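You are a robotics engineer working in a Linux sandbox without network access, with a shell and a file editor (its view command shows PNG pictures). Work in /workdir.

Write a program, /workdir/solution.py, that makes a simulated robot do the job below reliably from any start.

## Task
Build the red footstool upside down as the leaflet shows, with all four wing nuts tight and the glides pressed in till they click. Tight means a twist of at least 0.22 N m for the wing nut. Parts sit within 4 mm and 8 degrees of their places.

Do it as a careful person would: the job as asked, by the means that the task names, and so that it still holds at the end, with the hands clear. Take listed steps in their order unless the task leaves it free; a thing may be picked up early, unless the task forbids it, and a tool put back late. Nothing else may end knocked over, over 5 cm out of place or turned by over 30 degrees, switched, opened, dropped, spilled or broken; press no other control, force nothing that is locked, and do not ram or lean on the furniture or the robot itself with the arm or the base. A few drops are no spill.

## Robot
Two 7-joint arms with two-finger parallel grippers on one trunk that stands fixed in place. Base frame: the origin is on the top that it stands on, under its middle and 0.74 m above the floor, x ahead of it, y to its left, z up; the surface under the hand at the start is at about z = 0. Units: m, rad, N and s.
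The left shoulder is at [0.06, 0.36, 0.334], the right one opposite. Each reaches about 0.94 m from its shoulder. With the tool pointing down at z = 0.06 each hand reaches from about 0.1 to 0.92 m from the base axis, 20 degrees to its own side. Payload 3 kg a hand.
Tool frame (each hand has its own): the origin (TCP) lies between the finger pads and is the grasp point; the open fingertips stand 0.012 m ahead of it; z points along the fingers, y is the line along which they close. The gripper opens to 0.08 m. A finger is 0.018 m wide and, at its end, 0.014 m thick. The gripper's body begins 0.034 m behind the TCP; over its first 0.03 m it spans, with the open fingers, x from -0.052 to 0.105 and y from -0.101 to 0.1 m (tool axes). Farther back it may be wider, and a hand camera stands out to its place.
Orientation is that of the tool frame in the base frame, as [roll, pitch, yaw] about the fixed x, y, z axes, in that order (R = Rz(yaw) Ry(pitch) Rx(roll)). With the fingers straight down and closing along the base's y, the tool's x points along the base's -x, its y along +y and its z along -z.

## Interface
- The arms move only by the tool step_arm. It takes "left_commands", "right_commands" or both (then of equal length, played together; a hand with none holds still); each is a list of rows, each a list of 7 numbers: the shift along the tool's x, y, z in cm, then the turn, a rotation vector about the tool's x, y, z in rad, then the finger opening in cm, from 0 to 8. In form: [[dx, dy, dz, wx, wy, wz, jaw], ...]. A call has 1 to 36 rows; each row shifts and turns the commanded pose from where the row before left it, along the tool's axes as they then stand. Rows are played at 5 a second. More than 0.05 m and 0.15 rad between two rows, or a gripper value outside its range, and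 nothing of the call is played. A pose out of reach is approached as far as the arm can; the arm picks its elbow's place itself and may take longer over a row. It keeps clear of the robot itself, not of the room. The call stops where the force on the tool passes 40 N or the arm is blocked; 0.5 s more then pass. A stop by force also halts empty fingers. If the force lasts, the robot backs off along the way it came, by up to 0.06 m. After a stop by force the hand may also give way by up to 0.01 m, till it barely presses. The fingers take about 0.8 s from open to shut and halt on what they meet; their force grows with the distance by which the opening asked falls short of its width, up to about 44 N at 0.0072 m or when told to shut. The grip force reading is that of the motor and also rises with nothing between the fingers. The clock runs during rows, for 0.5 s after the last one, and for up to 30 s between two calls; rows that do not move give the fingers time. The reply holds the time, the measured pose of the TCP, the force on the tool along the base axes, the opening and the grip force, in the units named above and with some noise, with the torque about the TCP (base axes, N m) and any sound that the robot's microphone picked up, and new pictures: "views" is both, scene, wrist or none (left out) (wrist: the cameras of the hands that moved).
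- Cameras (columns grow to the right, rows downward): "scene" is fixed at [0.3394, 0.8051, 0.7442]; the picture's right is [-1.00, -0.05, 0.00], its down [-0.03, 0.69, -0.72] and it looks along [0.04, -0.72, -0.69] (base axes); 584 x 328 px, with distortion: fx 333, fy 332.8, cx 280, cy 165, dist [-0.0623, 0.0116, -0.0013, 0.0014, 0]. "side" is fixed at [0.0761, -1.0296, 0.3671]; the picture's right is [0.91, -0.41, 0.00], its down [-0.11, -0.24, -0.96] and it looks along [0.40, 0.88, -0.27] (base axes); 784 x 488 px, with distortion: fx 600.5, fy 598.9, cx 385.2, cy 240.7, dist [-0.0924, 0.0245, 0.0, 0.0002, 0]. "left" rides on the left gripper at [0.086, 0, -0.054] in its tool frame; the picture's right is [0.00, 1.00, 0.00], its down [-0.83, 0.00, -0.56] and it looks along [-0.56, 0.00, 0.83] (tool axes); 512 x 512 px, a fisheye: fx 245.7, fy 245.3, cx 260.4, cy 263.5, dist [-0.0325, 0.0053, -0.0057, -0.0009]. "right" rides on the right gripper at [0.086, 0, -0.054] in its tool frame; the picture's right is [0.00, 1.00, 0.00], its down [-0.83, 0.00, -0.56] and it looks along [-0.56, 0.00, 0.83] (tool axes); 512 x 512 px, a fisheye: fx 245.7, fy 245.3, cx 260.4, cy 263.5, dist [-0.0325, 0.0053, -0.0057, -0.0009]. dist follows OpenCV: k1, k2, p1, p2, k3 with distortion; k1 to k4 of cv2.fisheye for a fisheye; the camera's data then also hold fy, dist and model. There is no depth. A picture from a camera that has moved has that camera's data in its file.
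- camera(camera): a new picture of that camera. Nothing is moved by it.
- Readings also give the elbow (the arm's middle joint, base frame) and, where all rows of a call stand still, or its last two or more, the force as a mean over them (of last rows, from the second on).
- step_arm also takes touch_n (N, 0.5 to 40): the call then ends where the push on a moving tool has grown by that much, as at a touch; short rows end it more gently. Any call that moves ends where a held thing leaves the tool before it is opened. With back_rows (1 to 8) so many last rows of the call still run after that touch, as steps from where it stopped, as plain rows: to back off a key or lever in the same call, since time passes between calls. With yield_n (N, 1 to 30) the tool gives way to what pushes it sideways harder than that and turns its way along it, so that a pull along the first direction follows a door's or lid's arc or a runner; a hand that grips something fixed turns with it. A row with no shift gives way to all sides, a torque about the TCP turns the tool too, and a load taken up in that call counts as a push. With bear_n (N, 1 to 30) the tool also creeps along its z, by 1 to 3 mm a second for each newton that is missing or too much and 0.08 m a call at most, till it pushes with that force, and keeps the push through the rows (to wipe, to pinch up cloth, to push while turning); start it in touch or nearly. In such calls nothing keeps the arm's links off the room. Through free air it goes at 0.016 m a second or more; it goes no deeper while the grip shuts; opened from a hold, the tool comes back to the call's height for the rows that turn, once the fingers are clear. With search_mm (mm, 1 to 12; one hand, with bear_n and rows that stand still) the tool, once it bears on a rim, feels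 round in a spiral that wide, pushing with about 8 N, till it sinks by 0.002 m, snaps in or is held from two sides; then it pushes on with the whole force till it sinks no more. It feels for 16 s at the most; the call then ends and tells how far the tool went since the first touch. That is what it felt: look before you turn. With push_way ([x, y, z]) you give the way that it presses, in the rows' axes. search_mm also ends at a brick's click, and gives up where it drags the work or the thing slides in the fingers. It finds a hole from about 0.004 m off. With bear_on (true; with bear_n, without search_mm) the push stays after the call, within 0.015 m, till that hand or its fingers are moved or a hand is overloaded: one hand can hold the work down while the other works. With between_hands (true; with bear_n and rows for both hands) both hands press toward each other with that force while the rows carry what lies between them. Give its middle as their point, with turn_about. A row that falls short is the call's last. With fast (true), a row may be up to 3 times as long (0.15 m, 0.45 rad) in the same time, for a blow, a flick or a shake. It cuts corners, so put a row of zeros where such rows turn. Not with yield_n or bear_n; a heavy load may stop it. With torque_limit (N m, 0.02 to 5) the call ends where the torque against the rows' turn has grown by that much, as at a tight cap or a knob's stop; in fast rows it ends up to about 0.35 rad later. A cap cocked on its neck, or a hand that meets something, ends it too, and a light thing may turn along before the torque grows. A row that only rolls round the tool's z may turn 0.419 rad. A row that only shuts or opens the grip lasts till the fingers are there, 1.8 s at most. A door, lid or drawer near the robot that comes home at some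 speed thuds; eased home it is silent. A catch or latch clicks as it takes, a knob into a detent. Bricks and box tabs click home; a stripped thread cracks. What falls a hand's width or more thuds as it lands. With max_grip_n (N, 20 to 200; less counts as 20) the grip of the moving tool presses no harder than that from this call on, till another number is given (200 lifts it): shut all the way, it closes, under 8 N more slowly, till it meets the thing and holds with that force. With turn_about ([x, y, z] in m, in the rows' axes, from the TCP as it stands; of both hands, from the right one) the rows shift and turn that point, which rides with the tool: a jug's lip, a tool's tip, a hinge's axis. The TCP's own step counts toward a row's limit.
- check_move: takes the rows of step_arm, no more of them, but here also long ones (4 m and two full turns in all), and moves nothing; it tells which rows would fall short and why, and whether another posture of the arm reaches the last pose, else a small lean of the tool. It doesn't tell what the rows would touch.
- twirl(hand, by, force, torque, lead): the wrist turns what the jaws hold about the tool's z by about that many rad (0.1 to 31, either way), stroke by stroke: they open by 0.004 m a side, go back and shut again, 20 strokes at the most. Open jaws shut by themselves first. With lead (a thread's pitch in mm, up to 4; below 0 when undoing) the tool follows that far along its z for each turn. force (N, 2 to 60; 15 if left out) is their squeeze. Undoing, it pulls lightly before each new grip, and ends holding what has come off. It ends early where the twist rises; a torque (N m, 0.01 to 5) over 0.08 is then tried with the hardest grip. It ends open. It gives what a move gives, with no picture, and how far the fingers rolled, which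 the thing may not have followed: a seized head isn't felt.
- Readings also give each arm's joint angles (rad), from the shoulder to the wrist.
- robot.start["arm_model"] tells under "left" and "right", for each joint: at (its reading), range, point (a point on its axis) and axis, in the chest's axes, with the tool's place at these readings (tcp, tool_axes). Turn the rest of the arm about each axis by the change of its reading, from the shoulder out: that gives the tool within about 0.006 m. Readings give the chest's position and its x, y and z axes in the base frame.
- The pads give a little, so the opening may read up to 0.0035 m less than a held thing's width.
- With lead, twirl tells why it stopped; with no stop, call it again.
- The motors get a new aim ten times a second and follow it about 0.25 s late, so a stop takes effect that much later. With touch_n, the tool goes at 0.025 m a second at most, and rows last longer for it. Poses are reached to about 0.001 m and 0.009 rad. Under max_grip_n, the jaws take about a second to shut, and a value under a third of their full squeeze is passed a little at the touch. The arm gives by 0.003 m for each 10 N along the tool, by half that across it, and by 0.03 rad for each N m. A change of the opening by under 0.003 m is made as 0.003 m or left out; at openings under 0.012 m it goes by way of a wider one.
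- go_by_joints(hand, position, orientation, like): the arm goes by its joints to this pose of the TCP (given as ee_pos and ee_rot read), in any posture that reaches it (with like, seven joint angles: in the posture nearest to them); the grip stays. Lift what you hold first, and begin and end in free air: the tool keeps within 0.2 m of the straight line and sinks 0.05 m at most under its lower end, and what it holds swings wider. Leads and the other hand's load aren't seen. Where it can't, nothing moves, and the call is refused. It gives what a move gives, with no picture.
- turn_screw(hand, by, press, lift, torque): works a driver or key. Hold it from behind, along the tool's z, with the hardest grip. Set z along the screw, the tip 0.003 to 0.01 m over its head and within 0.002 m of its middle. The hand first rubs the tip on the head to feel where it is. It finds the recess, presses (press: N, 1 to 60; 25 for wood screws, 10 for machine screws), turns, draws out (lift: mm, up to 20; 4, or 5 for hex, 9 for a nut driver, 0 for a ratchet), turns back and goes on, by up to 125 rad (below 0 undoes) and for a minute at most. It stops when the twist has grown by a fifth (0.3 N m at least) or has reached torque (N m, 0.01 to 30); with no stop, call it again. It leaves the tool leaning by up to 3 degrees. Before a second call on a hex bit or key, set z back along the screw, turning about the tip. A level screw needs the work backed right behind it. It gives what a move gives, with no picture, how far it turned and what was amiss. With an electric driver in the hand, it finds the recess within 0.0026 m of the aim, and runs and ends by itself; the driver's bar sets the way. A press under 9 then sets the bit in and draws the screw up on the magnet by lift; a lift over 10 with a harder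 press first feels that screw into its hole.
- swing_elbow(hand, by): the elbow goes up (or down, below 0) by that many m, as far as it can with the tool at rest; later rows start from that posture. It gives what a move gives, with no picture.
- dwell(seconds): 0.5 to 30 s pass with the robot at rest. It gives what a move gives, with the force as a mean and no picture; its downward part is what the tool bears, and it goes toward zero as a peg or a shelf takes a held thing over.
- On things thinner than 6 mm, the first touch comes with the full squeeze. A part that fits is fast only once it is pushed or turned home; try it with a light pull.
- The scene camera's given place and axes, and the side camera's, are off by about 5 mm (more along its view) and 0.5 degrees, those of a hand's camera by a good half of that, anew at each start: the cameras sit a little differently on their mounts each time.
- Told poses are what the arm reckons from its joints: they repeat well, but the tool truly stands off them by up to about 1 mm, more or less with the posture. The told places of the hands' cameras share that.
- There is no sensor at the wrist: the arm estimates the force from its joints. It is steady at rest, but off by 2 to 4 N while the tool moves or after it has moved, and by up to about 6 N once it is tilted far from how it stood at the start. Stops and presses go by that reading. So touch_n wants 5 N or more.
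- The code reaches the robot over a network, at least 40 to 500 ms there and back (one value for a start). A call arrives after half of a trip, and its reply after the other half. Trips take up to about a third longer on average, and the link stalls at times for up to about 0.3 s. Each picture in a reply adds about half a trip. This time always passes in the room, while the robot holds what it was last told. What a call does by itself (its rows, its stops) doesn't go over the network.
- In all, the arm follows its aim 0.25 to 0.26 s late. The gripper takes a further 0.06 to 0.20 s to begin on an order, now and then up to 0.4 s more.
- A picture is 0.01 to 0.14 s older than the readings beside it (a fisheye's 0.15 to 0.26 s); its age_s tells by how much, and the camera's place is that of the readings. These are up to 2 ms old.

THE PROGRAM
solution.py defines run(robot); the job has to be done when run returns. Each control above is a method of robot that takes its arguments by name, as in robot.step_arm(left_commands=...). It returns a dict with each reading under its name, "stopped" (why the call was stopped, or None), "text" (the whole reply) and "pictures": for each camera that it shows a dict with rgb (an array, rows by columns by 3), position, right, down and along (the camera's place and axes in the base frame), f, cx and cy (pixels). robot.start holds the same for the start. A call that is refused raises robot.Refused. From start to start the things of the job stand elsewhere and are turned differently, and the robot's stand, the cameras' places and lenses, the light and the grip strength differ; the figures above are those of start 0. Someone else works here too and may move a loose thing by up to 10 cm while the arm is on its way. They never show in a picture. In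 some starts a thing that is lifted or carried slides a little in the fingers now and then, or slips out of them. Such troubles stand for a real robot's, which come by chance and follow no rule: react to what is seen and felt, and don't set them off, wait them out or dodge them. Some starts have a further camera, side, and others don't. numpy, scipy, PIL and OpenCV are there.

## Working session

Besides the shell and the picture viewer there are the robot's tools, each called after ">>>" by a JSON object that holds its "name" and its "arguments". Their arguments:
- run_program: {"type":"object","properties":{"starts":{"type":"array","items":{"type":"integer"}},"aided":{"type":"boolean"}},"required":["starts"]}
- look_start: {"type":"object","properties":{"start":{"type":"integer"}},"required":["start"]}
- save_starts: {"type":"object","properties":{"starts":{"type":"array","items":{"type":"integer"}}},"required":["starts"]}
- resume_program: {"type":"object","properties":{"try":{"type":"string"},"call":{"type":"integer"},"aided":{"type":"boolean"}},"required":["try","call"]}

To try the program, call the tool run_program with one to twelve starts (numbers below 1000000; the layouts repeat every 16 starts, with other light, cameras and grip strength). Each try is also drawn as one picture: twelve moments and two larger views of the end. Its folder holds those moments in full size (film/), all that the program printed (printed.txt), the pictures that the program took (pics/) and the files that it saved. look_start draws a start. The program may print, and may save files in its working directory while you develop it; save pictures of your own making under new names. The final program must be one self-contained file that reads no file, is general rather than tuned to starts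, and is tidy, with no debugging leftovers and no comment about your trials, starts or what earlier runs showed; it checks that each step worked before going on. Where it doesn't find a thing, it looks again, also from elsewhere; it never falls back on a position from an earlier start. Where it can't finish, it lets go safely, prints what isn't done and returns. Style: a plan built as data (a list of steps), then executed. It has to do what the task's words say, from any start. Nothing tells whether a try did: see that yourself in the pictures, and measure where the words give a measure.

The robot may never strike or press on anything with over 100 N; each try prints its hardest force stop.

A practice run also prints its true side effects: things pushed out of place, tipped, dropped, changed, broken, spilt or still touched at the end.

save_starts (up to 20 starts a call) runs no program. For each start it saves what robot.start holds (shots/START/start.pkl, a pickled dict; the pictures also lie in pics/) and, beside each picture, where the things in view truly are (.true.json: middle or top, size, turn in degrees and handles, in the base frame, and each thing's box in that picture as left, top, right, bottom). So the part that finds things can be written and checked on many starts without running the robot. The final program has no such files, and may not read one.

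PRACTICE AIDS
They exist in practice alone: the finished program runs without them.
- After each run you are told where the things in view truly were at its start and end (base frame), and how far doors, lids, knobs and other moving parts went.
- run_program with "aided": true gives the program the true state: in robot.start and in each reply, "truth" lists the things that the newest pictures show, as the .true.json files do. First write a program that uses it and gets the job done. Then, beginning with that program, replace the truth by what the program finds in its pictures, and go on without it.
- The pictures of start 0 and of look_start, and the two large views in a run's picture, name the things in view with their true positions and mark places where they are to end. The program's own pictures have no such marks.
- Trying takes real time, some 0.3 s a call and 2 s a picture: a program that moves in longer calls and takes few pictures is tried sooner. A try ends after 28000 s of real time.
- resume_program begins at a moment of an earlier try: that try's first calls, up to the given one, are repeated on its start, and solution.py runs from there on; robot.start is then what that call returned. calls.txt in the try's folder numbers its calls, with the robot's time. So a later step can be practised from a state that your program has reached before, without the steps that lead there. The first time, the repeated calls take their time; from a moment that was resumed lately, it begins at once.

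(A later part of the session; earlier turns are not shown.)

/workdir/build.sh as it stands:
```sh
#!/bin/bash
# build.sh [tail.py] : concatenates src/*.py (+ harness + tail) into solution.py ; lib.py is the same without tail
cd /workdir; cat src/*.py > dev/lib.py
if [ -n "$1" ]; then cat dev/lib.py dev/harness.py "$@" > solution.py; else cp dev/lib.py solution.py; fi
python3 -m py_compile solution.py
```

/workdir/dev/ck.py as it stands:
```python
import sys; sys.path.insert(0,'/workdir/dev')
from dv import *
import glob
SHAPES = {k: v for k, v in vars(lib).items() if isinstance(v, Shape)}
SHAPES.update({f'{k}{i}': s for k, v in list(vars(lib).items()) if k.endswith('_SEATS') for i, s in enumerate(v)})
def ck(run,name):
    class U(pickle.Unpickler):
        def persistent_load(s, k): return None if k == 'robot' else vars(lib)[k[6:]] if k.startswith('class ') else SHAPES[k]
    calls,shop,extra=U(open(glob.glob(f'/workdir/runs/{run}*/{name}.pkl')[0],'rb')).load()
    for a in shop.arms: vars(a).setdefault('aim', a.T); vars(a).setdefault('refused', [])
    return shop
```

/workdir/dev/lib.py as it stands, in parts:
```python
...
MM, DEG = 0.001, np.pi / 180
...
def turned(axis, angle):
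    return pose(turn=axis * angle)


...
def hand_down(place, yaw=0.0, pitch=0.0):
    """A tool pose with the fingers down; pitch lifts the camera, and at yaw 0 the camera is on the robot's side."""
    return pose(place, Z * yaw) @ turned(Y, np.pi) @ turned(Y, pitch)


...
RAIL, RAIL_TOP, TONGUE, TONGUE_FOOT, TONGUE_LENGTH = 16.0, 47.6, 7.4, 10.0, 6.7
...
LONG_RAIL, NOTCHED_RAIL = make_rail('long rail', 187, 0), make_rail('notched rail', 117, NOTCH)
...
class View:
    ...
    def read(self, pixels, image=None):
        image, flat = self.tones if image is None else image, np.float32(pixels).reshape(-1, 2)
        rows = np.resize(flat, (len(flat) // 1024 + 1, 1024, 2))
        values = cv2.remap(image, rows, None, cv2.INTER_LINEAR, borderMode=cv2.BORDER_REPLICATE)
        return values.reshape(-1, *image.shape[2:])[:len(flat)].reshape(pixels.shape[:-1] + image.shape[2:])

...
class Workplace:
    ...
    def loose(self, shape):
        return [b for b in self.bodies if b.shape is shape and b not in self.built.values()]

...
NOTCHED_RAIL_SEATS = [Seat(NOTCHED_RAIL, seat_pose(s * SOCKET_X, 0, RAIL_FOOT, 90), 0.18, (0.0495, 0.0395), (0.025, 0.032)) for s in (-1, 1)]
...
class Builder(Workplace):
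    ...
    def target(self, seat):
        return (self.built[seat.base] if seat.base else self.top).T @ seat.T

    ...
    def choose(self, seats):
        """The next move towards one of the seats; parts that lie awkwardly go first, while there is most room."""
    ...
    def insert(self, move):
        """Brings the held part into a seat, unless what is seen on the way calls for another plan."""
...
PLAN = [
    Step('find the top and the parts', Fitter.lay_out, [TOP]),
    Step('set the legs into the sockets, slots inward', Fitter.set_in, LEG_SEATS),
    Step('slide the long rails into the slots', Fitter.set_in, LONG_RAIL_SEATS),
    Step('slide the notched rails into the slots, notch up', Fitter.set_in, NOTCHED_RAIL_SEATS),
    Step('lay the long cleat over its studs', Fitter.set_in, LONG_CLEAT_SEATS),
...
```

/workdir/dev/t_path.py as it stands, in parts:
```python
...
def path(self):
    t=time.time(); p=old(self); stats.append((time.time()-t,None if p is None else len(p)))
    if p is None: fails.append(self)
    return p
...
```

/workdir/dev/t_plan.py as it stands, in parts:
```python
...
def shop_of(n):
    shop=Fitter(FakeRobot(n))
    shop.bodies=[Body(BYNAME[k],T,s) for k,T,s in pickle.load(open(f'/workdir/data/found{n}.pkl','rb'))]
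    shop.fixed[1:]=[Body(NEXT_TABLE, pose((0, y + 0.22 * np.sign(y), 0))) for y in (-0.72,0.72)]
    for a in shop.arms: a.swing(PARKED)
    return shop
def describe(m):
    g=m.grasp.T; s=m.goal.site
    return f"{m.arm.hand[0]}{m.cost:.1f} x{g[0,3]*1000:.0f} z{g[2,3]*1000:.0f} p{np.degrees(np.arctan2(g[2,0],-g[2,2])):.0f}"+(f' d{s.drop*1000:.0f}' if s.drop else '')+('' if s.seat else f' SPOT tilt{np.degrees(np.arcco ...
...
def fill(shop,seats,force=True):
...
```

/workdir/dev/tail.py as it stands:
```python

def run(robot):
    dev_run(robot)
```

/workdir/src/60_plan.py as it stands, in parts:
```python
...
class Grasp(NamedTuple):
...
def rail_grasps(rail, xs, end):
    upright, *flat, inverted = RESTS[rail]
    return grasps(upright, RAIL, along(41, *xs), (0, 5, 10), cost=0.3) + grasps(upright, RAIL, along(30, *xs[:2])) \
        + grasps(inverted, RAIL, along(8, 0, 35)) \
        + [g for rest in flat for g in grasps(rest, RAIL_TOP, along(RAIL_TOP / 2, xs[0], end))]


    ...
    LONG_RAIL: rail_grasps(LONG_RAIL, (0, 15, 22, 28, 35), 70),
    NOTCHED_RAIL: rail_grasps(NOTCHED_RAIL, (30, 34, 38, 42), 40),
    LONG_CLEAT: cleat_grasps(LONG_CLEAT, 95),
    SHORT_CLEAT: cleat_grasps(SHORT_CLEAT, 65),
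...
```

```bash
cd /workdir && python3 - <<'EOF'
def sub(path, old, new, count=1):
    s=open(path).read()
    assert old in s, (path, old)
    open(path,'w').write(s.replace(old,new,count))
sub('src/60_plan.py','''    NOTCHED_RAIL: rail_grasps(NOTCHED_RAIL, (30, 34, 38, 42), 40),
''','''    NOTCHED_RAIL: rail_grasps(NOTCHED_RAIL, (30, 40), 40) + [  # and those with which the camera passes over a leg
        Grasp(turned(Z, half) @ hand_down((-x * MM, 0, z * MM), 0, pitch * DEG), RAIL * MM, z / 12 - 4) for half in (0, np.pi)
        for x, z, pitch in ((45, 47, 20), (45, 49, 20), (43, 49, 17), (41, 51, 15), (41, 53, 15), (36, 54, 10))],
''')
EOF
./build.sh dev/tail.py; cat > dev/t_n5.py <<'EOF'
import sys; sys.path.insert(0,'/workdir/dev')
from t_plan import *
from ck import ck
shop=ck('031_start5','s3_1'); t=time.time()
free=[s for s in NOTCHED_RAIL_SEATS if s not in shop.built]
print(describe(shop.choose(free)),time.time()-t)
for n in range(16):
    shop=shop_of(n)
    for step in PLAN[1:3]:
        for s,b in zip(step.targets,shop.loose(step.targets[0].shape)): b.T=shop.target(s); shop.built[s]=b
    t=time.time(); print(n,fill(shop,NOTCHED_RAIL_SEATS),f'{time.time()-t:.0f}s',flush=True)
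EOF
OMP_NUM_THREADS=1 timeout 500 python3 dev/t_n5.py
```

```text
l3.9 x-36 z54 p10 d32 2.1130595207214355
0 ['r2.5 x-45 z47 p20 d32', 'l4.4 x-36 z54 p10 d32'] 5s
1 ['r2.6 x45 z47 p20 d32', 'r2.6 x-45 z47 p20 d32'] 3s
2 ['r2.6 x-45 z47 p20 d32', 'r3.9 x-45 z47 p20 d32'] 6s
3 ['r2.6 x45 z47 p20 d32', 'r2.7 x45 z47 p20 d32'] 3s
4 ['r2.7 x-45 z47 p20 d32', 'l8.5 x40 z41 p-10 SPOT tilt0 z0', 'l3.3 x-36 z54 p10 d32'] 15s
5 ['r2.7 x-45 z47 p20 d32', 'l3.6 x-36 z54 p10 d32'] 7s
6 ['l3.3 x-36 z54 p10 d32', 'l3.5 x-36 z54 p10 d32'] 7s
7 ['l3.2 x-36 z54 p10 d32', 'r2.7 x45 z47 p20 d32'] 5s
8 ['l3.6 x-36 z54 p10 d32', 'r2.7 x45 z47 p20 d32'] 5s
9 ['r2.2 x-30 z30 p10 d25', 'r2.9 x-45 z47 p20 d32'] 3s
10 ['r4.0 x45 z47 p20 d32', 'r10.7 x40 z30 p50 SPOT tilt0 z0', 'l3.5 x-36 z54 p10 d32'] 21s
11 ['l3.0 x-36 z54 p10 d32', 'r2.8 x-45 z47 p20 d32'] 5s
12 ['l3.2 x-36 z54 p10 d32', 'r4.4 x-41 z51 p15 d32'] 6s
13 ['r2.7 x-45 z47 p20 d32', 'r3.7 x-45 z47 p20 d32'] 4s
14 ['l3.5 x-36 z54 p10 d32', 'r2.7 x45 z47 p20 d32'] 6s
15 ['r2.8 x-45 z47 p20 d32', 'r5.8 x45 z47 p20 d32'] 5s
```

```bash
cd /workdir && sed -i 's|RAIL \* MM, z / 12 - 4)|RAIL * MM, (z - 47) / 5)|' src/60_plan.py && ./build.sh dev/tail.py && cat dev/tail.py
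```

```text
def run(robot):
    dev_run(robot)
```

>>> {"name": "run_program", "arguments": {"starts": [30,16,18,20,23]}}

```text
start 30: the program ran to its end; ended at 1901 s after 829 calls; force stops 0; side effects: none; picture: runs/032_start30/film.png
truly, at the start (base frame, m): padded footstool top middle [0.372, 0.005, 0.069], turned -89.0 degrees; turned leg middle [0.609, 0.327, 0.089], turned -161.0 degrees; turned leg middle [0.469, 0.434, 0.089], turned -169.0 degrees; turned leg middle [0.191, 0.445, 0.089], turned -25.0 degrees; turned leg middle [0.534, 0.182, 0.089], turned 85.0 degrees; long rail middle [0.448, -0.252, 0.024], turned -86.0 degrees; long rail middle [0.594, -0.324, 0.024], turned 127.0 degrees; notched rail middle [0.381, -0.293, 0.024], turned 107.0 degrees; notched rail middle [0.464, -0.419, 0.024], turned -63.0 degrees; long cleat middle [0.293, -0.279, 0.006], turned -101.0 degrees; short cleat middle [0.147, -0.157, 0.006], turned 84.0 degrees; wing nut middle [0.186, 0.263, 0.01], turned 135.0 degrees; wing nut middle [0.217, 0.011, 0.01], turned 76.0 degrees; wing nut middle [0.087, 0.128, 0.01], turned -35.0 degrees; wing nut middle [0.271, 0.453, 0.01], turned 169.0 degrees; floor glide middle [0.292, 0.52, 0.011], turned 50.0 degrees
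truly, at the end (base frame, m): padded footstool top middle [0.376, 0.001, 0.069], turned -90.0 degrees; turned leg middle [0.451, 0.111, 0.144], turned -179.0 degrees; turned leg middle [0.452, -0.108, 0.144], turned 88.0 degrees; turned leg middle [0.301, 0.11, 0.144], turned -91.0 degrees; turned leg middle [0.302, -0.109, 0.144], turned 1.0 degrees; long rail middle [0.3, 0.001, 0.092], turned -90.0 degrees; long rail middle [0.452, 0.002, 0.092], turned 90.0 degrees; notched rail middle [0.377, -0.108, 0.092], turned -180.0 degrees; notched rail middle [0.375, 0.111, 0.092], turned -180.0 degrees; long cleat middle [0.376, 0.001, 0.11], turned -90.0 degrees; short cleat middle [0.376, 0.0, 0.122], turned -180.0 degrees; wing nut middle [0.416, 0.001, 0.138], turned 52.0 degrees; wing nut middle [0.336, 0.001, 0.138], turned -121.0 degrees; wing nut middle [0.376, 0.059, 0.126], turned -28.0 degrees; wing nut middle [0.376, -0.057, 0.126], turned -174.0 degrees; floor glide middle [0.373, 0.16, 0.011], turned -3.0 degrees
set the glides into the legs: the stool is not where it was
set the glides into the legs: the glide slipped out of the fingers
set the glides into the legs: no glide can be brought to its place
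set the glides into the legs: no glide can be brought to its place
set the glides into the legs: no glide can be brought to its place
set the glides into the legs: no glide can be brought to its place
set the glides into the legs: no glide can be brought to its place
set the glides into the legs: no glide can be brought to its place
set the glides into the legs: no glide can be brought to its place
FAILED set the glides into the legs

start 16: the program ran to its end; ended at 1807 s after 913 calls; force stops 0; side effects: none; picture: runs/032_start16/film.png
truly, at the start (base frame, m): padded footstool top middle [0.372, -0.058, 0.069], turned -89.0 degrees; turned leg middle [0.142, 0.068, 0.089], turned 34.0 degrees; turned leg middle [0.08, 0.122, 0.02], turned 0.0 degrees; turned leg middle [0.564, 0.24, 0.089], turned -116.0 degrees; turned leg middle [0.538, -0.052, 0.089], turned -76.0 degrees; long rail middle [0.438, -0.369, 0.024], turned -69.0 degrees; long rail middle [0.441, -0.546, 0.024], turned 8.0 degrees; notched rail middle [0.343, -0.323, 0.024], turned -82.0 degrees; notched rail middle [0.581, -0.371, 0.024], turned -84.0 degrees; long cleat middle [0.247, -0.346, 0.006], turned 115.0 degrees; short cleat middle [0.176, -0.11, 0.006], turned 66.0 degrees; wing nut middle [0.245, 0.331, 0.01], turned -48.0 degrees; wing nut middle [0.539, 0.335, 0.01], turned 169.0 degrees; wing nut middle [0.203, 0.194, 0.01], turned -172.0 degrees; wing nut middle [0.15, 0.141, 0.01], turned -86.0 degrees; floor glide middle [0.209, 0.258, 0.011], turned -118.0 degrees
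truly, at the end (base frame, m): padded footstool top middle [0.368, -0.057, 0.069], turned -87.0 degrees; turned leg middle [0.448, -0.164, 0.144], turned 93.0 degrees; turned leg middle [0.299, -0.171, 0.144], turned 2.0 degrees; turned leg middle [0.438, 0.057, 0.144], turned -178.0 degrees; turned leg middle [0.288, 0.049, 0.144], turned -89.0 degrees; long rail middle [0.292, -0.061, 0.092], turned 93.0 degrees; long rail middle [0.443, -0.054, 0.092], turned 93.0 degrees; notched rail middle [0.374, -0.167, 0.092], turned -177.0 degrees; notched rail middle [0.362, 0.053, 0.092], turned 3.0 degrees; long cleat middle [0.368, -0.057, 0.11], turned -87.0 degrees; short cleat middle [0.368, -0.058, 0.122], turned -177.0 degrees; wing nut middle [0.365, 0.001, 0.126], turned -134.0 degrees; wing nut middle [0.328, -0.059, 0.138], turned -37.0 degrees; wing nut middle [0.408, -0.055, 0.138], turned 105.0 degrees; wing nut middle [0.371, -0.115, 0.126], turned 32.0 degrees; floor glide middle [0.438, 0.057, 0.235], turned 16.0 degrees
set the glides into the legs: no glide can be brought to its place
set the glides into the legs: no glide can be brought to its place
set the glides into the legs: no glide can be brought to its place
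set the glides into the legs: no glide can be brought to its place
set the glides into the legs: no glide can be brought to its place
set the glides into the legs: no glide can be brought to its place
set the glides into the legs: no glide can be brought to its place
set the glides into the legs: no glide can be brought to its place
set the glides into the legs: no glide can be brought to its place
set the glides into the legs: no glide can be brought to its place
FAILED set the glides into the legs
ABORTED in set the glides into the legs

start 18: the program ran to its end; ended at 2475 s after 1182 calls; force stops 0; side effects: wstool glide0 is still touched; picture: runs/032_start18/film.png
truly, at the start (base frame, m): padded footstool top middle [0.252, -0.081, 0.069], turned -176.0 degrees; turned leg middle [0.4, 0.429, 0.089], turned -172.0 degrees; turned leg middle [0.058, 0.099, 0.089], turned -122.0 degrees; turned leg middle [0.543, 0.327, 0.089], turned 93.0 degrees; turned leg middle [0.491, -0.087, 0.089], turned -178.0 degrees; long rail middle [0.452, -0.45, 0.024], turned -171.0 degrees; long rail middle [0.556, -0.367, 0.024], turned 177.0 degrees; notched rail middle [0.409, -0.282, 0.024], turned -108.0 degrees; notched rail middle [0.45, -0.553, 0.024], turned -47.0 degrees; long cleat middle [0.307, -0.42, 0.006], turned -86.0 degrees; short cleat middle [0.192, -0.406, 0.006], turned 103.0 degrees; wing nut middle [0.256, 0.356, 0.01], turned -52.0 degrees; wing nut middle [0.152, 0.217, 0.01], turned 108.0 degrees; wing nut middle [0.189, 0.143, 0.01], turned -111.0 degrees; wing nut middle [0.428, 0.082, 0.01], turned -75.0 degrees; floor glide middle [0.025, 0.222, 0.011], turned -65.0 degrees
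truly, at the end (base frame, m): padded footstool top middle [0.254, -0.078, 0.069], turned 177.0 degrees; turned leg middle [0.358, -0.159, 0.144], turned 87.0 degrees; turned leg middle [0.148, 0.003, 0.144], turned -94.0 degrees; turned leg middle [0.139, -0.147, 0.144], turned -3.0 degrees; turned leg middle [0.367, -0.009, 0.144], turned 176.0 degrees; long rail middle [0.249, -0.154, 0.092], turned 177.0 degrees; long rail middle [0.257, -0.002, 0.092], turned 177.0 degrees; notched rail middle [0.144, -0.072, 0.092], turned -93.0 degrees; notched rail middle [0.363, -0.085, 0.092], turned 87.0 degrees; long cleat middle [0.254, -0.079, 0.11], turned 177.0 degrees; short cleat middle [0.254, -0.079, 0.122], turned -93.0 degrees; wing nut middle [0.196, -0.074, 0.126], turned -75.0 degrees; wing nut middle [0.256, -0.038, 0.138], turned 59.0 degrees; wing nut middle [0.312, -0.081, 0.126], turned 16.0 degrees; wing nut middle [0.251, -0.118, 0.138], turned 139.0 degrees; floor glide middle [-0.047, -0.017, 1.058], turned -44.0 degrees
tighten the wing nuts: the wing nut is not to be seen on its stud
tighten the wing nuts: the wing nut is not to be seen on its stud
tighten the wing nuts: the wing nut is not to be seen on its stud
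tighten the wing nuts: the wing nut is not to be seen on its stud
set the glides into the legs: the glide does not go in
set the glides into the legs: the fingers missed the glide
set the glides into the legs: the right arm finds no free path
set the glides into the legs: the right arm finds no free path
set the glides into the legs: the right arm was stopped on its way
set the glides into the legs: the right arm was stopped on its way
ABORTED in set the glides into the legs

start 20: the program ran to its end; ended at 4 s after 2 calls; force stops 0; side effects: none; picture: runs/032_start20/film.png
truly, at the start (base frame, m): padded footstool top middle [0.362, -0.204, 0.069], turned -92.0 degrees; turned leg middle [0.333, 0.258, 0.089], turned 92.0 degrees; turned leg middle [0.175, 0.204, 0.089], turned 180.0 degrees; turned leg middle [0.564, 0.017, 0.089], turned 76.0 degrees; turned leg middle [0.531, -0.09, 0.089], turned 156.0 degrees; long rail middle [0.455, -0.487, 0.024], turned -86.0 degrees; long rail middle [0.522, -0.473, 0.024], turned -96.0 degrees; notched rail middle [0.182, -0.24, 0.024], turned 108.0 degrees; notched rail middle [0.405, -0.596, 0.024], turned -100.0 degrees; long cleat middle [0.314, -0.512, 0.006], turned -90.0 degrees; short cleat middle [0.186, -0.509, 0.006], turned 44.0 degrees; wing nut middle [0.453, -0.03, 0.01], turned 3.0 degrees; wing nut middle [0.671, 0.047, 0.01], turned 122.0 degrees; wing nut middle [0.553, 0.166, 0.01], turned -14.0 degrees; wing nut middle [0.134, -0.032, 0.01], turned -83.0 degrees; floor glide middle [0.115, 0.03, 0.011], turned 49.0 degrees
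truly, at the end (base frame, m): padded footstool top middle [0.362, -0.204, 0.069], turned -92.0 degrees; turned leg middle [0.333, 0.258, 0.089], turned 92.0 degrees; turned leg middle [0.175, 0.204, 0.089], turned 180.0 degrees; turned leg middle [0.564, 0.017, 0.089], turned 76.0 degrees; turned leg middle [0.531, -0.09, 0.089], turned 156.0 degrees; long rail middle [0.455, -0.487, 0.024], turned -86.0 degrees; long rail middle [0.522, -0.473, 0.024], turned -96.0 degrees; notched rail middle [0.182, -0.24, 0.024], turned 108.0 degrees; notched rail middle [0.405, -0.596, 0.024], turned -100.0 degrees; long cleat middle [0.314, -0.512, 0.006], turned -90.0 degrees; short cleat middle [0.186, -0.509, 0.006], turned 44.0 degrees; wing nut middle [0.453, -0.03, 0.01], turned 3.0 degrees; wing nut middle [0.671, 0.047, 0.01], turned 122.0 degrees; wing nut middle [0.553, 0.166, 0.01], turned -14.0 degrees; wing nut middle [0.134, -0.032, 0.01], turned -83.0 degrees; floor glide middle [0.115, 0.03, 0.011], turned 49.0 degrees
find the top and the parts: the left arm finds no free path
find the top and the parts: the left arm finds no free path
find the top and the parts: the left arm finds no free path
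find the top and the parts: the left arm finds no free path
find the top and the parts: the left arm finds no free path
find the top and the parts: the left arm finds no free path
find the top and the parts: the left arm finds no free path
find the top and the parts: the left arm finds no free path
find the top and the parts: the left arm finds no free path
FAILED find the top and the parts
take the hands clear: the left arm finds no free path
take the hands clear: the left arm finds no free path
take the hands clear: the left arm finds no free path
take the hands clear: the left arm finds no free path
take the hands clear: the left arm finds no free path
take the hands clear: the left arm finds no free path
take the hands clear: the left arm finds no free path
take the hands clear: the left arm finds no free path
take the hands clear: the left arm finds no free path

start 23: the program ran to its end; ended at 1875 s after 961 calls; force stops 0; side effects: none; picture: runs/032_start23/film.png
truly, at the start (base frame, m): padded footstool top middle [0.358, 0.08, 0.069], turned -90.0 degrees; turned leg middle [0.196, 0.119, 0.089], turned -177.0 degrees; turned leg middle [0.389, 0.321, 0.096], turned 90.0 degrees; turned leg middle [0.554, 0.464, 0.089], turned -160.0 degrees; turned leg middle [0.525, 0.195, 0.089], turned 32.0 degrees; long rail middle [0.517, 0.004, 0.024], turned -86.0 degrees; long rail middle [0.497, -0.212, 0.024], turned 76.0 degrees; notched rail middle [0.146, -0.076, 0.024], turned -84.0 degrees; notched rail middle [0.495, -0.364, 0.024], turned -16.0 degrees; long cleat middle [0.368, -0.221, 0.006], turned -108.0 degrees; short cleat middle [0.225, -0.256, 0.006], turned 73.0 degrees; wing nut middle [0.345, 0.565, 0.01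], turned 104.0 degrees; wing nut middle [0.379, 0.512, 0.01], turned -132.0 degrees; wing nut middle [0.148, 0.539, 0.01], turned 174.0 degrees; wing nut middle [0.25, 0.369, 0.01], turned 120.0 degrees; floor glide middle [0.461, 0.255, 0.011], turned 58.0 degrees
truly, at the end (base frame, m): padded footstool top middle [0.352, 0.078, 0.069], turned -92.0 degrees; turned leg middle [0.424, -0.034, 0.144], turned 89.0 degrees; turned leg middle [0.432, 0.185, 0.144], turned 178.0 degrees; turned leg middle [0.273, -0.03, 0.144], turned -2.0 degrees; turned leg middle [0.282, 0.19, 0.144], turned -93.0 degrees; long rail middle [0.427, 0.076, 0.092], turned 88.0 degrees; long rail middle [0.277, 0.08, 0.092], turned 88.0 degrees; notched rail middle [0.356, 0.188, 0.092], turned -2.0 degrees; notched rail middle [0.348, -0.032, 0.092], turned -2.0 degrees; long cleat middle [0.353, 0.078, 0.11], turned -92.0 degrees; short cleat middle [0.352, 0.078, 0.122], turned -2.0 degrees; wing nut middle [0.392, 0.076, 0.138], turned -19.0 degrees; wing nut middle [0.35, 0.02, 0.126], turned -172.0 degrees; wing nut middle [0.354, 0.136, 0.126], turned 19.0 degrees; wing nut middle [0.312, 0.079, 0.138], turned -24.0 degrees; floor glide middle [0.461, 0.255, 0.011], turned 58.0 degrees
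find the top and the parts: the right arm finds no free path
find the top and the parts: the right arm finds no free path
find the top and the parts: the right arm finds no free path
find the top and the parts: the right arm finds no free path
find the top and the parts: the right arm finds no free path
find the top and the parts: the right arm finds no free path
tighten the wing nuts: the wing nut is not to be seen on its stud
tighten the wing nuts: the wing nut is not to be seen on its stud
tighten the wing nuts: the wing nut is not to be seen on its stud
set the glides into the legs: the glide is not to be seen in its place
ABORTED in set the glides into the legs
```

```bash
cd /workdir; for s in 30 16; do echo "=== $s"; grep -E "^(--|!!|==)|SLID|wiggle.*False|REFUSED|OTHER" runs/032_start$s/log.txt | cut -c1-150 | awk '!(/no glide can/ && c++>0)' | grep -v "^-- review" | sed 's/ at call/ @/' ; done
```

```text
=== 30
== saved s0_1 @ 35, cpu 13 t90 mem 341
-- choose leg: l0.5 x0 z152 p-0 w24 from [534. 181.  -0.] to [ 298. -106.   55.] (0.1s)
== saved s1_1 @ 56, cpu 15 t136 mem 341
-- choose leg: l0.3 x0 z152 p-0 w24 from [608. 326.  -0.] to [445. 116.  55.] (0.1s)
== saved s1_2 @ 76, cpu 16 t176 mem 341
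-- choose leg: l0.5 x0 z152 p-0 w24 from [468. 433.  -0.] to [ 448. -104.   55.] (0.1s)
  SLID [2.3  0.33 6.63] [-0.04 -0.13  2.46]
-- choose leg: l0.2 x2 z159 p0 w24 held to [ 449. -105.   55.] (0.0s)
== saved s1_3 @ 98, cpu 18 t216 mem 341
-- choose leg: l3.0 x0 z152 p50 w24 from [190. 445.  -0.] to [296. 114.  55.] (4.4s)
== saved s1_4 @ 118, cpu 23 t262 mem 341
-- choose long rail: r2.0 x-15 z30 p-0 w16 d25 from [ 593. -324.   -0.] to [446.   6.  68.] (1.1s)
== saved s2_1 @ 150, cpu 26 t336 mem 341
-- choose long rail: r1.2 x22 z41 p-0 w16 from [ 446. -252.   -0.] to [296.   5.  68.] (0.5s)
== saved s2_2 @ 178, cpu 28 t405 mem 341
-- choose notched rail: r2.4 x45 z47 p20 w16 d32 from [ 462. -419.   -0.] to [369. 115.  67.] (2.6s)
== saved s3_1 @ 207, cpu 32 t474 mem 341
-- choose notched rail: r3.1 x45 z47 p20 w16 d32 from [ 379. -293.   -0.] to [ 372. -105.   68.] (1.5s)
== saved s3_2 @ 234, cpu 36 t540 mem 341
-- choose long cleat: l1.4 x20 z13 p-0 w24 from [ 291. -279.    0.] to [371.   5. 104.] (0.3s)
== saved s4_1 @ 262, cpu 37 t608 mem 341
-- choose short cleat: l0.4 x0 z13 p-0 w24 from [ 146. -157.    0.] to [372.   4. 116.] (0.1s)
  SLID [ 1.65 -0.54  2.6 ] [-0.09  0.48  0.04]
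== saved s5_1 @ 287, cpu 39 t664 mem 341
-- choose wing nut: r2.4 x0 z13 p-0 w14 from [185. 263.   0.] to [412.   5. 134.] (0.7s)
== saved s6_1 @ 312, cpu 42 t715 mem 341
-- choose wing nut: r2.8 x0 z14 p-10 w14 from [ 86. 128.   0.] to [370.  63. 122.] (1.4s)
== saved s6_2 @ 338, cpu 46 t774 mem 341
-- choose wing nut: r2.3 x0 z16 p-15 w35 from [216.  11.   0.] to [331.   4. 134.] (3.2s)
#351 go_by_joints REFUSED it found no way there; nothing moved [-0.81  0.31  2.05  2.39 -0.53  1.09 -0.08] [-0.74  0.34  1.79  2.25 -0.45  1.27 -3.31]
== saved s6_3 @ 365, cpu 53 t845 mem 341
-- choose wing nut: l3.7 x0 z16 p30 w14 from [270. 452.   0.] to [371. -53. 122.] (4.0s)
== saved s6_4 @ 391, cpu 59 t909 mem 341
-- prepare l0.0 y-179 p7 n12 h23 (1.0s)
-- prepare l0.0 y168 p0 n2 h24 (0.9s)
-- stroke from 0.05 to 0.39, wings advanced 54
== saved s7_1 @ 446, cpu 65 t1044 mem 341
-- prepare l0.0 y2 p7 n12 h23 (1.2s)
-- prepare r1.6 y13 p-0 n2 h24 (1.8s)
-- stroke from 0.05 to 0.26, wings advanced 21
-- prepare r1.9 y25 p0 n1 h24 (3.2s)
-- stroke from 0.26 to 0.28, wings advanced 5
-- prepare r1.7 y30 p0 n1 h24 (3.1s)
-- stroke from 0.28 to 0.44, wings advanced 6
== saved s7_2 @ 544, cpu 80 t1272 mem 341
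-- prepare r0.0 y128 p7 n12 h23 (0.3s)
-- prepare r0.0 y92 p0 n4 h24 (0.2s)
-- stroke from 0.05 to 0.13, wings advanced 49
-- prepare r1.0 y126 p0 n2 h24 (1.5s)
-- stroke from 0.13 to 0.38, wings advanced 18
== saved s7_3 @ 624, cpu 87 t1452 mem 341
-- prepare r0.0 y79 p7 n12 h23 (0.6s)
-- prepare r0.0 y-66 p-0 n3 h24 (0.9s)
-- stroke from 0.05 to 0.37, wings advanced 43
== saved s7_4 @ 680, cpu 92 t1588 mem 341
-- choose glide: r0.6 x0 z24 p-0 w24 d4 from [161. 206.   0.] to [300. 110. 222.] (0.1s)
== saved s8_1 @ 703, cpu 94 t1631 mem 341
-- choose glide: r1.5 x0 z26 p-20 w24 d4 from [382. 432.   0.] to [ 450. -108.  222.] (1.1s)
== saved s8_2 @ 723, cpu 97 t1670 mem 341
-- choose glide: r1.8 x0 z27 p30 w24 d4 from [533.  38.   0.] to [449. 110. 222.] (1.9s)
!! TROUBLE the stool is not where it was < action set_in insert sight see_base
-- choose glide: r0.6 x2 z28 p29 w23 d4 held to [ 300. -108.  222.] (0.0s)
== saved s8_3 @ 757, cpu 103 t1739 mem 341
-- choose glide: l1.5 x0 z26 p20 w24 d4 from [292. 519.   0.] to [450. 112. 222.] (0.1s)
  OTHER POSTURE [-0.38  0.15  0.51  2.35  0.04  1.26  0.7 ] [ 0.33 -0.03  0.06  2.17  0.2   1.35  0.79]
!! TROUBLE the glide slipped out of the fingers < travel follow_path <genexpr> swing check_hold
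!! TROUBLE no glide can be brought to its place < action set_in <lambda> _choose choose
== saved failed @ 820, cpu 118 t1882 mem 341
=== 16
== saved s0_1 @ 26, cpu 16 t47 mem 360
-- choose leg: r0.4 x0 z152 p-0 w24 from [537. -51.  -0.] to [293.  50.  55.] (1.6s)
== saved s1_1 @ 46, cpu 19 t95 mem 360
-- choose leg: r0.7 x0 z152 p-0 w24 from [141.  67.   0.] to [ 451. -165.   55.] (1.8s)
== saved s1_2 @ 71, cpu 24 t142 mem 360
-- choose leg: r6.4 x0 z100 p-80 w27 from [ 79. 210.  28.] SPOT tilt0 to [440. 400.   0.] (2.4s)
-- choose leg: l0.6 x0 z152 p-0 w24 from [562. 241.  -0.] to [444.  54.  55.] (0.1s)
== saved s1_3 @ 112, cpu 29 t220 mem 360
-- choose leg: l0.7 x0 z152 p-0 w24 from [440. 398.  -0.] to [ 299. -169.   55.] (0.1s)
== saved s1_4 @ 132, cpu 30 t256 mem 360
-- choose long rail: r1.9 x15 z30 p-0 w16 d25 from [ 442. -546.   -0.] to [445. -54.  68.] (1.0s)
#137 go_by_joints REFUSED it found no way there; nothing moved [ 0.33 -0.33 -0.02  1.75  0.02  0.99 -0.55] [-0.39  0.15 -0.04  2.61  0.02  0.39 -0.59]
== saved s2_1 @ 164, cpu 32 t321 mem 360
-- choose long rail: r1.4 x-22 z41 p-0 w16 from [ 438. -369.    0.] to [297. -60.  68.] (0.6s)
== saved s2_2 @ 193, cpu 34 t381 mem 360
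-- choose notched rail: r2.3 x-45 z47 p20 w16 d32 from [ 581. -370.   -0.] to [368.  53.  68.] (2.1s)
== saved s3_1 @ 220, cpu 38 t436 mem 360
-- choose notched rail: l5.0 x-38 z51 p10 w16 d32 from [ 343. -323.    0.] to [ 376. -168.   68.] (2.1s)
== saved s3_2 @ 249, cpu 42 t501 mem 360
-- choose long cleat: l2.2 x-32 z13 p-0 w24 from [ 247. -347.    0.] to [370. -56. 104.] (1.0s)
#251 go_by_joints REFUSED it found no way there; nothing moved [0.92 0.23 0.14 1.84 0.13 1.18 1.02] [ 1.23  1.01  0.11  1.16 -0.11  0.97 -2.92]
== saved s4_1 @ 279, cpu 44 t570 mem 360
-- choose short cleat: l4.8 x65 z13 p-0 w24 from [ 175. -111.    0.] SPOT tilt0 to [ 340. -360.    0.] (5.6s)
-- choose short cleat: l0.7 x0 z13 p-0 w24 from [ 340. -360.   -0.] to [371. -57. 116.] (0.1s)
== saved s5_1 @ 322, cpu 52 t654 mem 360
-- choose wing nut: l0.7 x0 z13 p-0 w14 from [537. 336.   0.] to [331. -58. 134.] (0.3s)
== saved s6_1 @ 356, cpu 55 t708 mem 360
-- choose wing nut: r1.9 x0 z13 p-0 w14 from [243. 330.   0.] to [369.   2. 122.] (0.4s)
  SLID [ 1.93  0.07 -1.37] [ 0.11 -0.65  0.17]
== saved s6_2 @ 386, cpu 57 t758 mem 360
-- choose wing nut: r1.6 x0 z15 p-0 w14 from [201. 193.   0.] to [412. -56. 134.] (0.4s)
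== saved s6_3 @ 409, cpu 60 t796 mem 360
-- choose wing nut: r1.5 x0 z15 p-0 w35 from [148. 140.   0.] to [ 373. -117.  122.] (1.8s)
== saved s6_4 @ 433, cpu 64 t843 mem 360
-- prepare r0.0 y-4 p7 n12 h23 (0.7s)
-- prepare r2.2 y-87 p-0 n1 h24 (2.2s)
-- stroke from 0.05 to 0.01, wings advanced 15
-- prepare r3.3 y-81 p-0 n1 h24 (3.3s)
-- stroke from 0.05 to 0.05, wings advanced 3
-- prepare r0.0 y-4 p7 n12 h23 (1.1s)
-- prepare r0.6 y-28 p0 n2 h24 (2.2s)
-- stroke from 0.05 to 0.80, wings advanced 53
== saved s7_1 @ 545, cpu 80 t1054 mem 360
-- prepare r0.0 y176 p7 n12 h23 (0.3s)
-- prepare r3.0 y95 p0 n1 h24 (3.0s)
-- stroke from 0.05 to 0.01, wings advanced 7
-- prepare r5.6 y156 p-0 n4 h24 (3.5s)
-- stroke from 0.05 to 0.14, wings advanced 31
-- prepare r0.0 y157 p0 n2 h24 (0.5s)
-- stroke from 0.14 to 0.43, wings advanced 15
== saved s7_2 @ 646, cpu 94 t1250 mem 360
-- prepare r0.0 y111 p7 n12 h23 (0.6s)
-- prepare r0.0 y-137 p-0 n4 h24 (0.1s)
-- stroke from 0.05 to 0.09, wings advanced 31
-- prepare r0.0 y92 p-0 n2 h24 (0.4s)
-- stroke from 0.09 to 0.85, wings advanced 26
== saved s7_3 @ 723, cpu 100 t1405 mem 360
-- prepare r0.0 y81 p7 n12 h23 (0.5s)
-- prepare r0.2 y37 p10 n4 h19 (0.6s)
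-- stroke from 0.05 to 0.35, wings advanced 48
== saved s7_4 @ 792, cpu 105 t1537 mem 360
-- choose glide: r0.4 x0 z24 p-0 w24 d4 from [193. 145.   0.] to [288.  48. 222.] (0.1s)
== saved s8_1 @ 813, cpu 108 t1569 mem 360
-- choose glide: r0.7 x0 z24 p-0 w24 d4 from [207. 258.   0.] to [438.  57. 222.] (0.1s)
== saved s8_2 @ 834, cpu 110 t1604 mem 360
-- choose glide: r0.9 x0 z24 p-0 w24 d4 from [317. 360.   0.] to [ 450. -164.  222.] (0.1s)
!! TROUBLE no glide can be brought to its place < action set_in <lambda> _choose choose
== saved failed @ 913, cpu 192 t1807 mem 360
== saved failed @ 914, cpu 193 t1807 mem 360
```

```bash
cd /workdir && for s in 18 23; do echo "=== $s"; grep -E "^(--|!!|==)|SLID|wiggle.*False|REFUSED|OTHER" runs/032_start$s/log.txt | cut -c1-150 | grep -v "^-- review" | grep -vE "^== saved s[1-6]_[1-3]" | sed 's/ at call/ @/; s/, cpu.*//' ; done; head -8 runs/032_start20/log.txt | cut -c1-200
```

```text
=== 18
== saved s0_1 @ 40
-- choose leg: l0.4 x0 z152 p-0 w24 from [542. 328.   0.] to [ 147. -164.   55.] (0.1s)
-- choose leg: l0.3 x0 z152 p-0 w24 from [491. -87.  -0.] to [355.   3.  54.] (0.1s)
-- choose leg: l0.9 x0 z152 p-0 w24 from [399. 430.  -0.] to [ 366. -148.   55.] (0.1s)
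-- choose leg: r1.2 x0 z152 p-0 w24 from [57. 99.  0.] to [135. -14.  55.] (0.1s)
== saved s1_4 @ 124
-- choose long rail: r1.1 x-22 z41 p-0 w16 from [ 556. -367.   -0.] to [245.  -7.  68.] (0.6s)
-- choose long rail: r2.7 x-22 z41 p10 w16 d25 from [ 453. -451.   -0.] to [ 257. -156.   68.] (1.1s)
-- choose notched rail: r2.4 x-45 z47 p20 w16 d32 from [ 450. -554.   -0.] to [361. -73.  68.] (1.8s)
-- choose notched rail: r4.1 x45 z47 p20 w16 d32 from [ 409. -282.   -0.] to [142. -90.  69.] (2.2s)
-- choose long cleat: l1.9 x26 z13 p-0 w24 from [ 307. -421.    0.] to [250. -82. 104.] (0.3s)
#235 go_by_joints REFUSED it found no way there; nothing moved [ 1.07  0.21  0.16  0.86 -0.18  1.38 -1.89] [ 1.07  1.22  0.39  0.82 -0.4   1.15 -3.26]
-- choose short cleat: r8.3 x32 z16 p40 w24 from [ 191. -406.    0.] SPOT tilt0 to [ 480. -310.    0.] (9.5s)
-- choose short cleat: r1.0 x0 z14 p10 w24 from [ 480. -310.    0.] to [251. -80. 116.] (0.3s)
-- choose wing nut: r1.4 x0 z13 p-0 w14 from [188. 143.   0.] to [309. -78. 122.] (0.5s)
-- choose wing nut: r1.6 x0 z13 p-0 w14 from [151. 217.   0.] to [249. -42. 134.] (0.6s)
-- choose wing nut: r2.4 x0 z14 p10 w14 from [428.  82.   0.] to [ 255. -123.  134.] (0.8s)
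-- choose wing nut: r1.9 x0 z15 p-20 w14 from [255. 357.   0.] to [193. -86. 122.] (0.8s)
== saved s6_4 @ 411
-- prepare l0.5 y-92 p-8 n12 h24 (2.9s)
-- prepare l3.0 y-84 p0 n1 h24 (3.3s)
-- stroke from 0.05 to 0.10, wings advanced 8
-- prepare r0.6 y-34 p10 n3 h19 (3.7s)
-- stroke from 0.10 to 0.14, wings advanced 47
-- prepare l0.0 y171 p-0 n3 h24 (1.9s)
-- stroke from 0.14 to 0.67, wings advanced 22
== saved s7_1 @ 549
-- prepare l0.0 y-179 p7 n12 h23 (1.3s)
  OTHER POSTURE [ 1.41 -0.94 -0.6   1.77 -0.35  1.49 -0.12] [ 1.65 -1.08 -0.58  1.75 -0.57  1.59  0.04]
  OTHER POSTURE [ 2.2  -1.26 -1.17  2.61 -1.07  1.49  0.54] [ 2.24 -1.36 -1.17  2.6  -1.13  1.59  0.57]
-- prepare r3.3 y24 p0 n1 h24 (3.5s)
-- stroke from 0.05 to -0.00, wings advanced 5
-- prepare r3.3 y29 p0 n1 h24 (3.5s)
-- stroke from 0.05 to 0.02, wings advanced 8
-- prepare r0.0 y1 p7 n12 h23 (1.2s)
!! TROUBLE the wing nut is not to be seen on its stud < tighten spin_down <lambda> _see_nut see_nut
-- prepare r1.1 y94 p-0 n1 h24 (1.3s)
-- stroke from 0.05 to 0.05, wings advanced -28
-- prepare r0.6 y-96 p-0 n2 h24 (1.8s)
-- stroke from 0.05 to 0.20, wings advanced 28
-- prepare r0.0 y-87 p-0 n1 h24 (0.7s)
-- stroke from 0.20 to 0.80, wings advanced 15
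== saved s7_2 @ 711
-- prepare l0.0 y-121 p7 n12 h23 (2.1s)
-- prepare l0.0 y93 p0 n4 h24 (0.2s)
-- stroke from 0.05 to 0.35, wings advanced 60
== saved s7_3 @ 779
-- prepare l0.0 y77 p7 n12 h23 (0.3s)
!! TROUBLE the wing nut is not to be seen on its stud < spin_down close_in <lambda> _see_nut see_nut
-- prepare l0.0 y53 p7 n12 h23 (0.7s)
!! TROUBLE the wing nut is not to be seen on its stud < spin_down close_in <lambda> _see_nut see_nut
-- prepare l0.0 y-55 p7 n12 h23 (1.3s)
!! TROUBLE the wing nut is not to be seen on its stud < spin_down close_in <lambda> _see_nut see_nut
-- prepare l0.0 y-73 p7 n12 h23 (1.4s)
-- prepare l2.7 y175 p30 n2 h21 (3.0s)
-- stroke from 0.05 to 0.04, wings advanced 19
#877 go_by_joints REFUSED it found no way there; nothing moved [ 1.03 -0.8  -0.01  0.91  0.02  1.6  -0.5 ] [ 0.38 -0.77  0.59  1.66  0.3   1.54 -0.47]
-- prepare r0.3 y35 p20 n4 h20 (2.4s)
-- stroke from 0.05 to 0.13, wings advanced 20
-- prepare r0.0 y-79 p7 n12 h23 (2.1s)
-- prepare r0.2 y-127 p0 n1 h24 (2.0s)
-- stroke from 0.13 to 0.73, wings advanced 17
== saved s7_4 @ 941
-- choose glide: r1.6 x0 z27 p30 w24 d4 from [283. 197.   2.] to [369. -10. 222.] (0.1s)
  SLID [ 1.09  0.17 -2.48] [  0.07 -16.83   0.21]
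-- choose glide: r1.1 x3 z24 p47 w23 d4 held to [ 360. -159.  222.] (0.1s)
  SLID [-2.2   0.01  2.28] [0.   1.06 0.02]
!! TROUBLE the glide does not go in < dev_run carry_out action set_in insert
-- choose glide: r0.5 x0 z24 p-0 w24 d4 from [ 598. -432.   -0.] to [368.  -9. 222.] (0.1s)
!! TROUBLE the fingers missed the glide < dev_run carry_out action set_in take
-- choose glide: r0.8 x0 z24 p-0 w24 d4 from [549. 233.   0.] to [368.  -9. 222.] (0.2s)
== saved s8_1 @ 1077
-- choose glide: r1.0 x0 z24 p-0 w24 d4 from [346. 359.  -0.] to [149.   4. 222.] (0.2s)
== saved s8_2 @ 1117
-- choose glide: r3.0 x0 z26 p-20 w24 d4 from [ 23. 223.   0.] to [ 357. -158.  222.] (1.0s)
  SLID [ 1.16  0.27 -2.81] [ 0.22  0.54 -0.38]
!! TROUBLE the right arm finds no free path < action set_in insert travel follow_path
!! TROUBLE the right arm finds no free path < review look_around look_from travel follow_path
#1159 go_by_joints REFUSED it found no way there; nothing moved [-2.73 -0.16 -1.9   1.89 -1.44  0.86 -0.04] [-2.36 -0.45 -1.66  1.03 -1.46  0.17 -0.37
!! TROUBLE the right arm was stopped on its way < look_from travel follow_path <genexpr> swing
#1162 go_by_joints REFUSED it found no way there; nothing moved [-2.37 -0.32 -1.86  1.17 -1.29  0.2  -0.35] [-2.8   0.85 -2.8   1.13 -0.9  -0.52 -1.14
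#1165 go_by_joints REFUSED it found no way there; nothing moved [-1.88 -0.8  -0.56  0.96 -0.    0.97  0.31] [-0.91 -1.08 -0.22  1.23  0.15  1.13  0.41
#1168 go_by_joints REFUSED it found no way there; nothing moved [-0.6  -1.09  0.1   1.32  0.81  1.31  0.23] [-0.12 -1.66 -0.13  1.12  0.7   1.05  0.47
  OTHER POSTURE [ 0.15 -1.07  1.46  1.27 -0.74  1.23  0.74] [-0.13 -1.67  0.8   1.3   0.31  1.1   0.25]
-- choose glide: r0.9 x2 z24 p-20 w23 d4 held to [ 357. -158.  222.] (0.1s)
#1178 go_by_joints REFUSED it found no way there; nothing moved [-0.09 -1.06  0.92  0.75  0.94  1.31  1.17] [ 0.18 -1.07  0.06  0.29  0.89  1.02  0.73
#1181 go_by_joints REFUSED it found no way there; nothing moved [ 0.43 -0.88  0.45  1.01  0.53  0.81 -0.38] [ 0.   -0.69  0.67  1.74  0.49  1.1  -1.78
!! TROUBLE the right arm was stopped on its way < insert travel follow_path <genexpr> swing
== saved failed @ 1183
=== 23
!! TROUBLE the right arm finds no free path < lay_out survey look_from travel follow_path
!! TROUBLE the right arm finds no free path < lay_out survey look_from travel follow_path
!! TROUBLE the right arm finds no free path < lay_out survey look_from travel follow_path
!! TROUBLE the right arm finds no free path < lay_out survey look_from travel follow_path
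!! TROUBLE the right arm finds no free path < lay_out survey look_from travel follow_path
!! TROUBLE the right arm finds no free path < lay_out survey look_from travel follow_path
== saved s0_1 @ 34
-- choose leg: r0.3 x0 z152 p-0 w24 from [194. 118.   0.] to [432. -30.  55.] (0.1s)
-- choose leg: r0.6 x0 z152 p-0 w24 from [524. 194.  -0.] to [282. 190.  55.] (0.1s)
-- choose leg: l0.8 x0 z152 p-0 w24 from [553. 463.  -0.] to [282. -30.  55.] (0.1s)
-- choose leg: l1.4 x0 z152 p-0 w24 from [388. 320.   7.] to [432. 190.  55.] (0.1s)
  SLID [ 0.33 -0.09 -0.1 ] [-0.03  0.02  3.47]
== saved s1_4 @ 119
-- choose long rail: r1.9 x15 z30 p-0 w16 d25 from [ 496. -212.    0.] to [282.  80.  68.] (1.5s)
-- choose long rail: r3.8 x22 z41 p10 w16 from [515.   4.  -0.] to [431.  80.  67.] (1.8s)
  SLID [ 2.07 -0.22 -0.46] [-0.27  0.56 -0.13]
  SLID [-2.62  0.07 -0.8 ] [ 0.09 -0.2   0.26]
-- choose notched rail: r2.4 x-45 z47 p20 w16 d32 from [ 493. -365.    0.] to [357. -31.  68.] (2.4s)
-- choose notched rail: r3.6 x-45 z47 p20 w16 d32 from [144. -76.   0.] to [356. 190.  68.] (1.8s)
-- choose long cleat: r1.3 x20 z13 p-0 w24 from [ 366. -222.    0.] to [356.  80. 104.] (0.3s)
-- choose short cleat: l1.3 x0 z13 p-0 w24 from [ 224. -256.    0.] to [357.  80. 116.] (0.1s)
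-- choose wing nut: l1.2 x0 z13 p-0 w14 from [379. 511.  -0.] to [357.  21. 122.] (0.4s)
-- choose wing nut: l1.2 x0 z13 p-0 w14 from [343. 565.  -0.] to [397.  80. 134.] (0.3s)
-- choose wing nut: r3.4 x0 z15 p-0 w14 from [249. 368.   0.] to [317.  80. 134.] (0.9s)
-- choose wing nut: l4.7 x0 z16 p30 w35 from [146. 538.  -0.] to [356. 138. 122.] (3.4s)
  OTHER POSTURE [ 0.27 -0.73 -0.81  1.92 -0.27  1.38  0.01] [ 0.55 -0.95 -0.86  1.9  -0.54  1.48  0.21]
#366 go_by_joints REFUSED it found no way there; nothing moved [ 0.27 -0.73 -0.81  1.92 -0.27  1.38  0.01] [ 0.07 -1.09 -1.71  2.89 -1.1   1.36  0.93]
-- choose wing nut: l4.8 x0 z16 p30 w14 from [147. 538.  -0.] to [356. 138. 122.] (1.6s)
#373 go_by_joints REFUSED it found no way there; nothing moved [-0.01 -0.33 -1.38  2.99 -0.37  0.8   0.47] [ 0.31 -1.5  -1.69  2.94 -1.5   1.97  0.36]
#375 go_by_joints REFUSED it found no way there; nothing moved [ 0.35 -1.04 -1.33  2.91 -0.73  1.41  0.73] [ 0.31 -1.5  -1.69  2.94 -1.5   1.97  0.36]
== saved s6_4 @ 397
-- prepare l0.0 y-179 p7 n12 h23 (1.1s)
-- prepare r0.6 y-34 p10 n4 h19 (3.5s)
-- stroke from 0.05 to 0.07, wings advanced 60
-- prepare r0.1 y170 p-0 n4 h24 (0.5s)
-- stroke from 0.07 to 0.38, wings advanced 15
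== saved s7_1 @ 485
-- prepare r0.0 y-179 p7 n12 h23 (0.2s)
!! TROUBLE the wing nut is not to be seen on its stud < spin_down close_in <lambda> _see_nut see_nut
-- prepare r1.4 y13 p0 n2 h24 (1.2s)
-- stroke from 0.05 to 0.19, wings advanced 30
-- prepare r5.9 y-95 p-0 n2 h24 (4.5s)
-- stroke from 0.19 to 0.12, wings advanced 71
-- prepare r1.7 y147 p10 n1 h19 (3.5s)
-- stroke from 0.12 to 0.01, wings advanced 25
-- prepare r0.0 y157 p0 n3 h24 (0.4s)
-- stroke from 0.05 to 0.53, wings advanced 39
== saved s7_2 @ 605
-- prepare r0.0 y132 p7 n12 h23 (0.2s)
!! TROUBLE the wing nut is not to be seen on its stud < spin_down close_in <lambda> _see_nut see_nut
-- prepare r0.0 y114 p7 n12 h23 (0.5s)
!! TROUBLE the wing nut is not to be seen on its stud < spin_down close_in <lambda> _see_nut see_nut
-- prepare r2.6 y6 p30 n1 h21 (2.9s)
-- stroke from 0.05 to 0.01, wings advanced 141
-- prepare r1.4 y-54 p-0 n2 h24 (1.4s)
-- stroke from 0.05 to 0.19, wings advanced 30
-- prepare r1.3 y0 p10 n1 h19 (3.3s)
-- stroke from 0.19 to 0.09, wings advanced 14
-- prepare r2.6 y5 p30 n1 h21 (3.7s)
-- stroke from 0.09 to 0.04, wings advanced 7
-- prepare r3.2 y6 p30 n1 h21 (4.0s)
-- stroke from 0.05 to 0.29, wings advanced 0
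-- prepare r1.6 y7 p30 n1 h21 (3.6s)
-- stroke from 0.29 to 0.20, wings advanced 0
-- prepare l4.7 y-134 p0 n4 h18 (4.6s)
-- stroke from 0.20 to 0.12, wings advanced 19
-- prepare l0.0 y-136 p0 n4 h18 (1.0s)
-- stroke from 0.12 to 0.43, wings advanced 19
== saved s7_3 @ 831
-- prepare l0.0 y-78 p7 n12 h23 (2.2s)
-- prepare l2.9 y174 p30 n2 h21 (3.3s)
-- stroke from 0.05 to 0.03, wings advanced 12
-- prepare r0.6 y36 p10 n4 h19 (2.4s)
-- stroke from 0.05 to 0.31, wings advanced 34
-- prepare r0.0 y-138 p-0 n1 h24 (0.4s)
-- stroke from 0.31 to 0.77, wings advanced 5
== saved s7_4 @ 937
-- choose glide: r0.5 x0 z24 p-0 w24 d4 from [ 85. 115.   0.] to [422. -36. 222.] (0.1s)
!! TROUBLE the glide is not to be seen in its place < dev_run carry_out action set_in insert
== saved failed @ 962
#1 t2.2 r go_by_j  p [ 442.3 -196.3  787.8] F [-1.  -0.5  0.1] M [-0.03 -0.19  0.03] w80.1 g0.1  
#2 t4.3 r go_by_j  p [  62.  -357.1 1064.5] F [-1.2 -0.1  1.1] M [-0.08  0.06 -0.22] w80.1 g0.0  
!! TROUBLE the left arm finds no free path < lay_out survey look_from travel follow_path
!! TROUBLE the left arm finds no free path < lay_out survey look_from travel follow_path
!! TROUBLE the left arm finds no free path < lay_out survey look_from travel follow_path
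!! TROUBLE the left arm finds no free path < lay_out survey look_from travel follow_path
!! TROUBLE the left arm finds no free path < lay_out survey look_from travel follow_path
!! TROUBLE the left arm finds no free path < lay_out survey look_from travel follow_path
```

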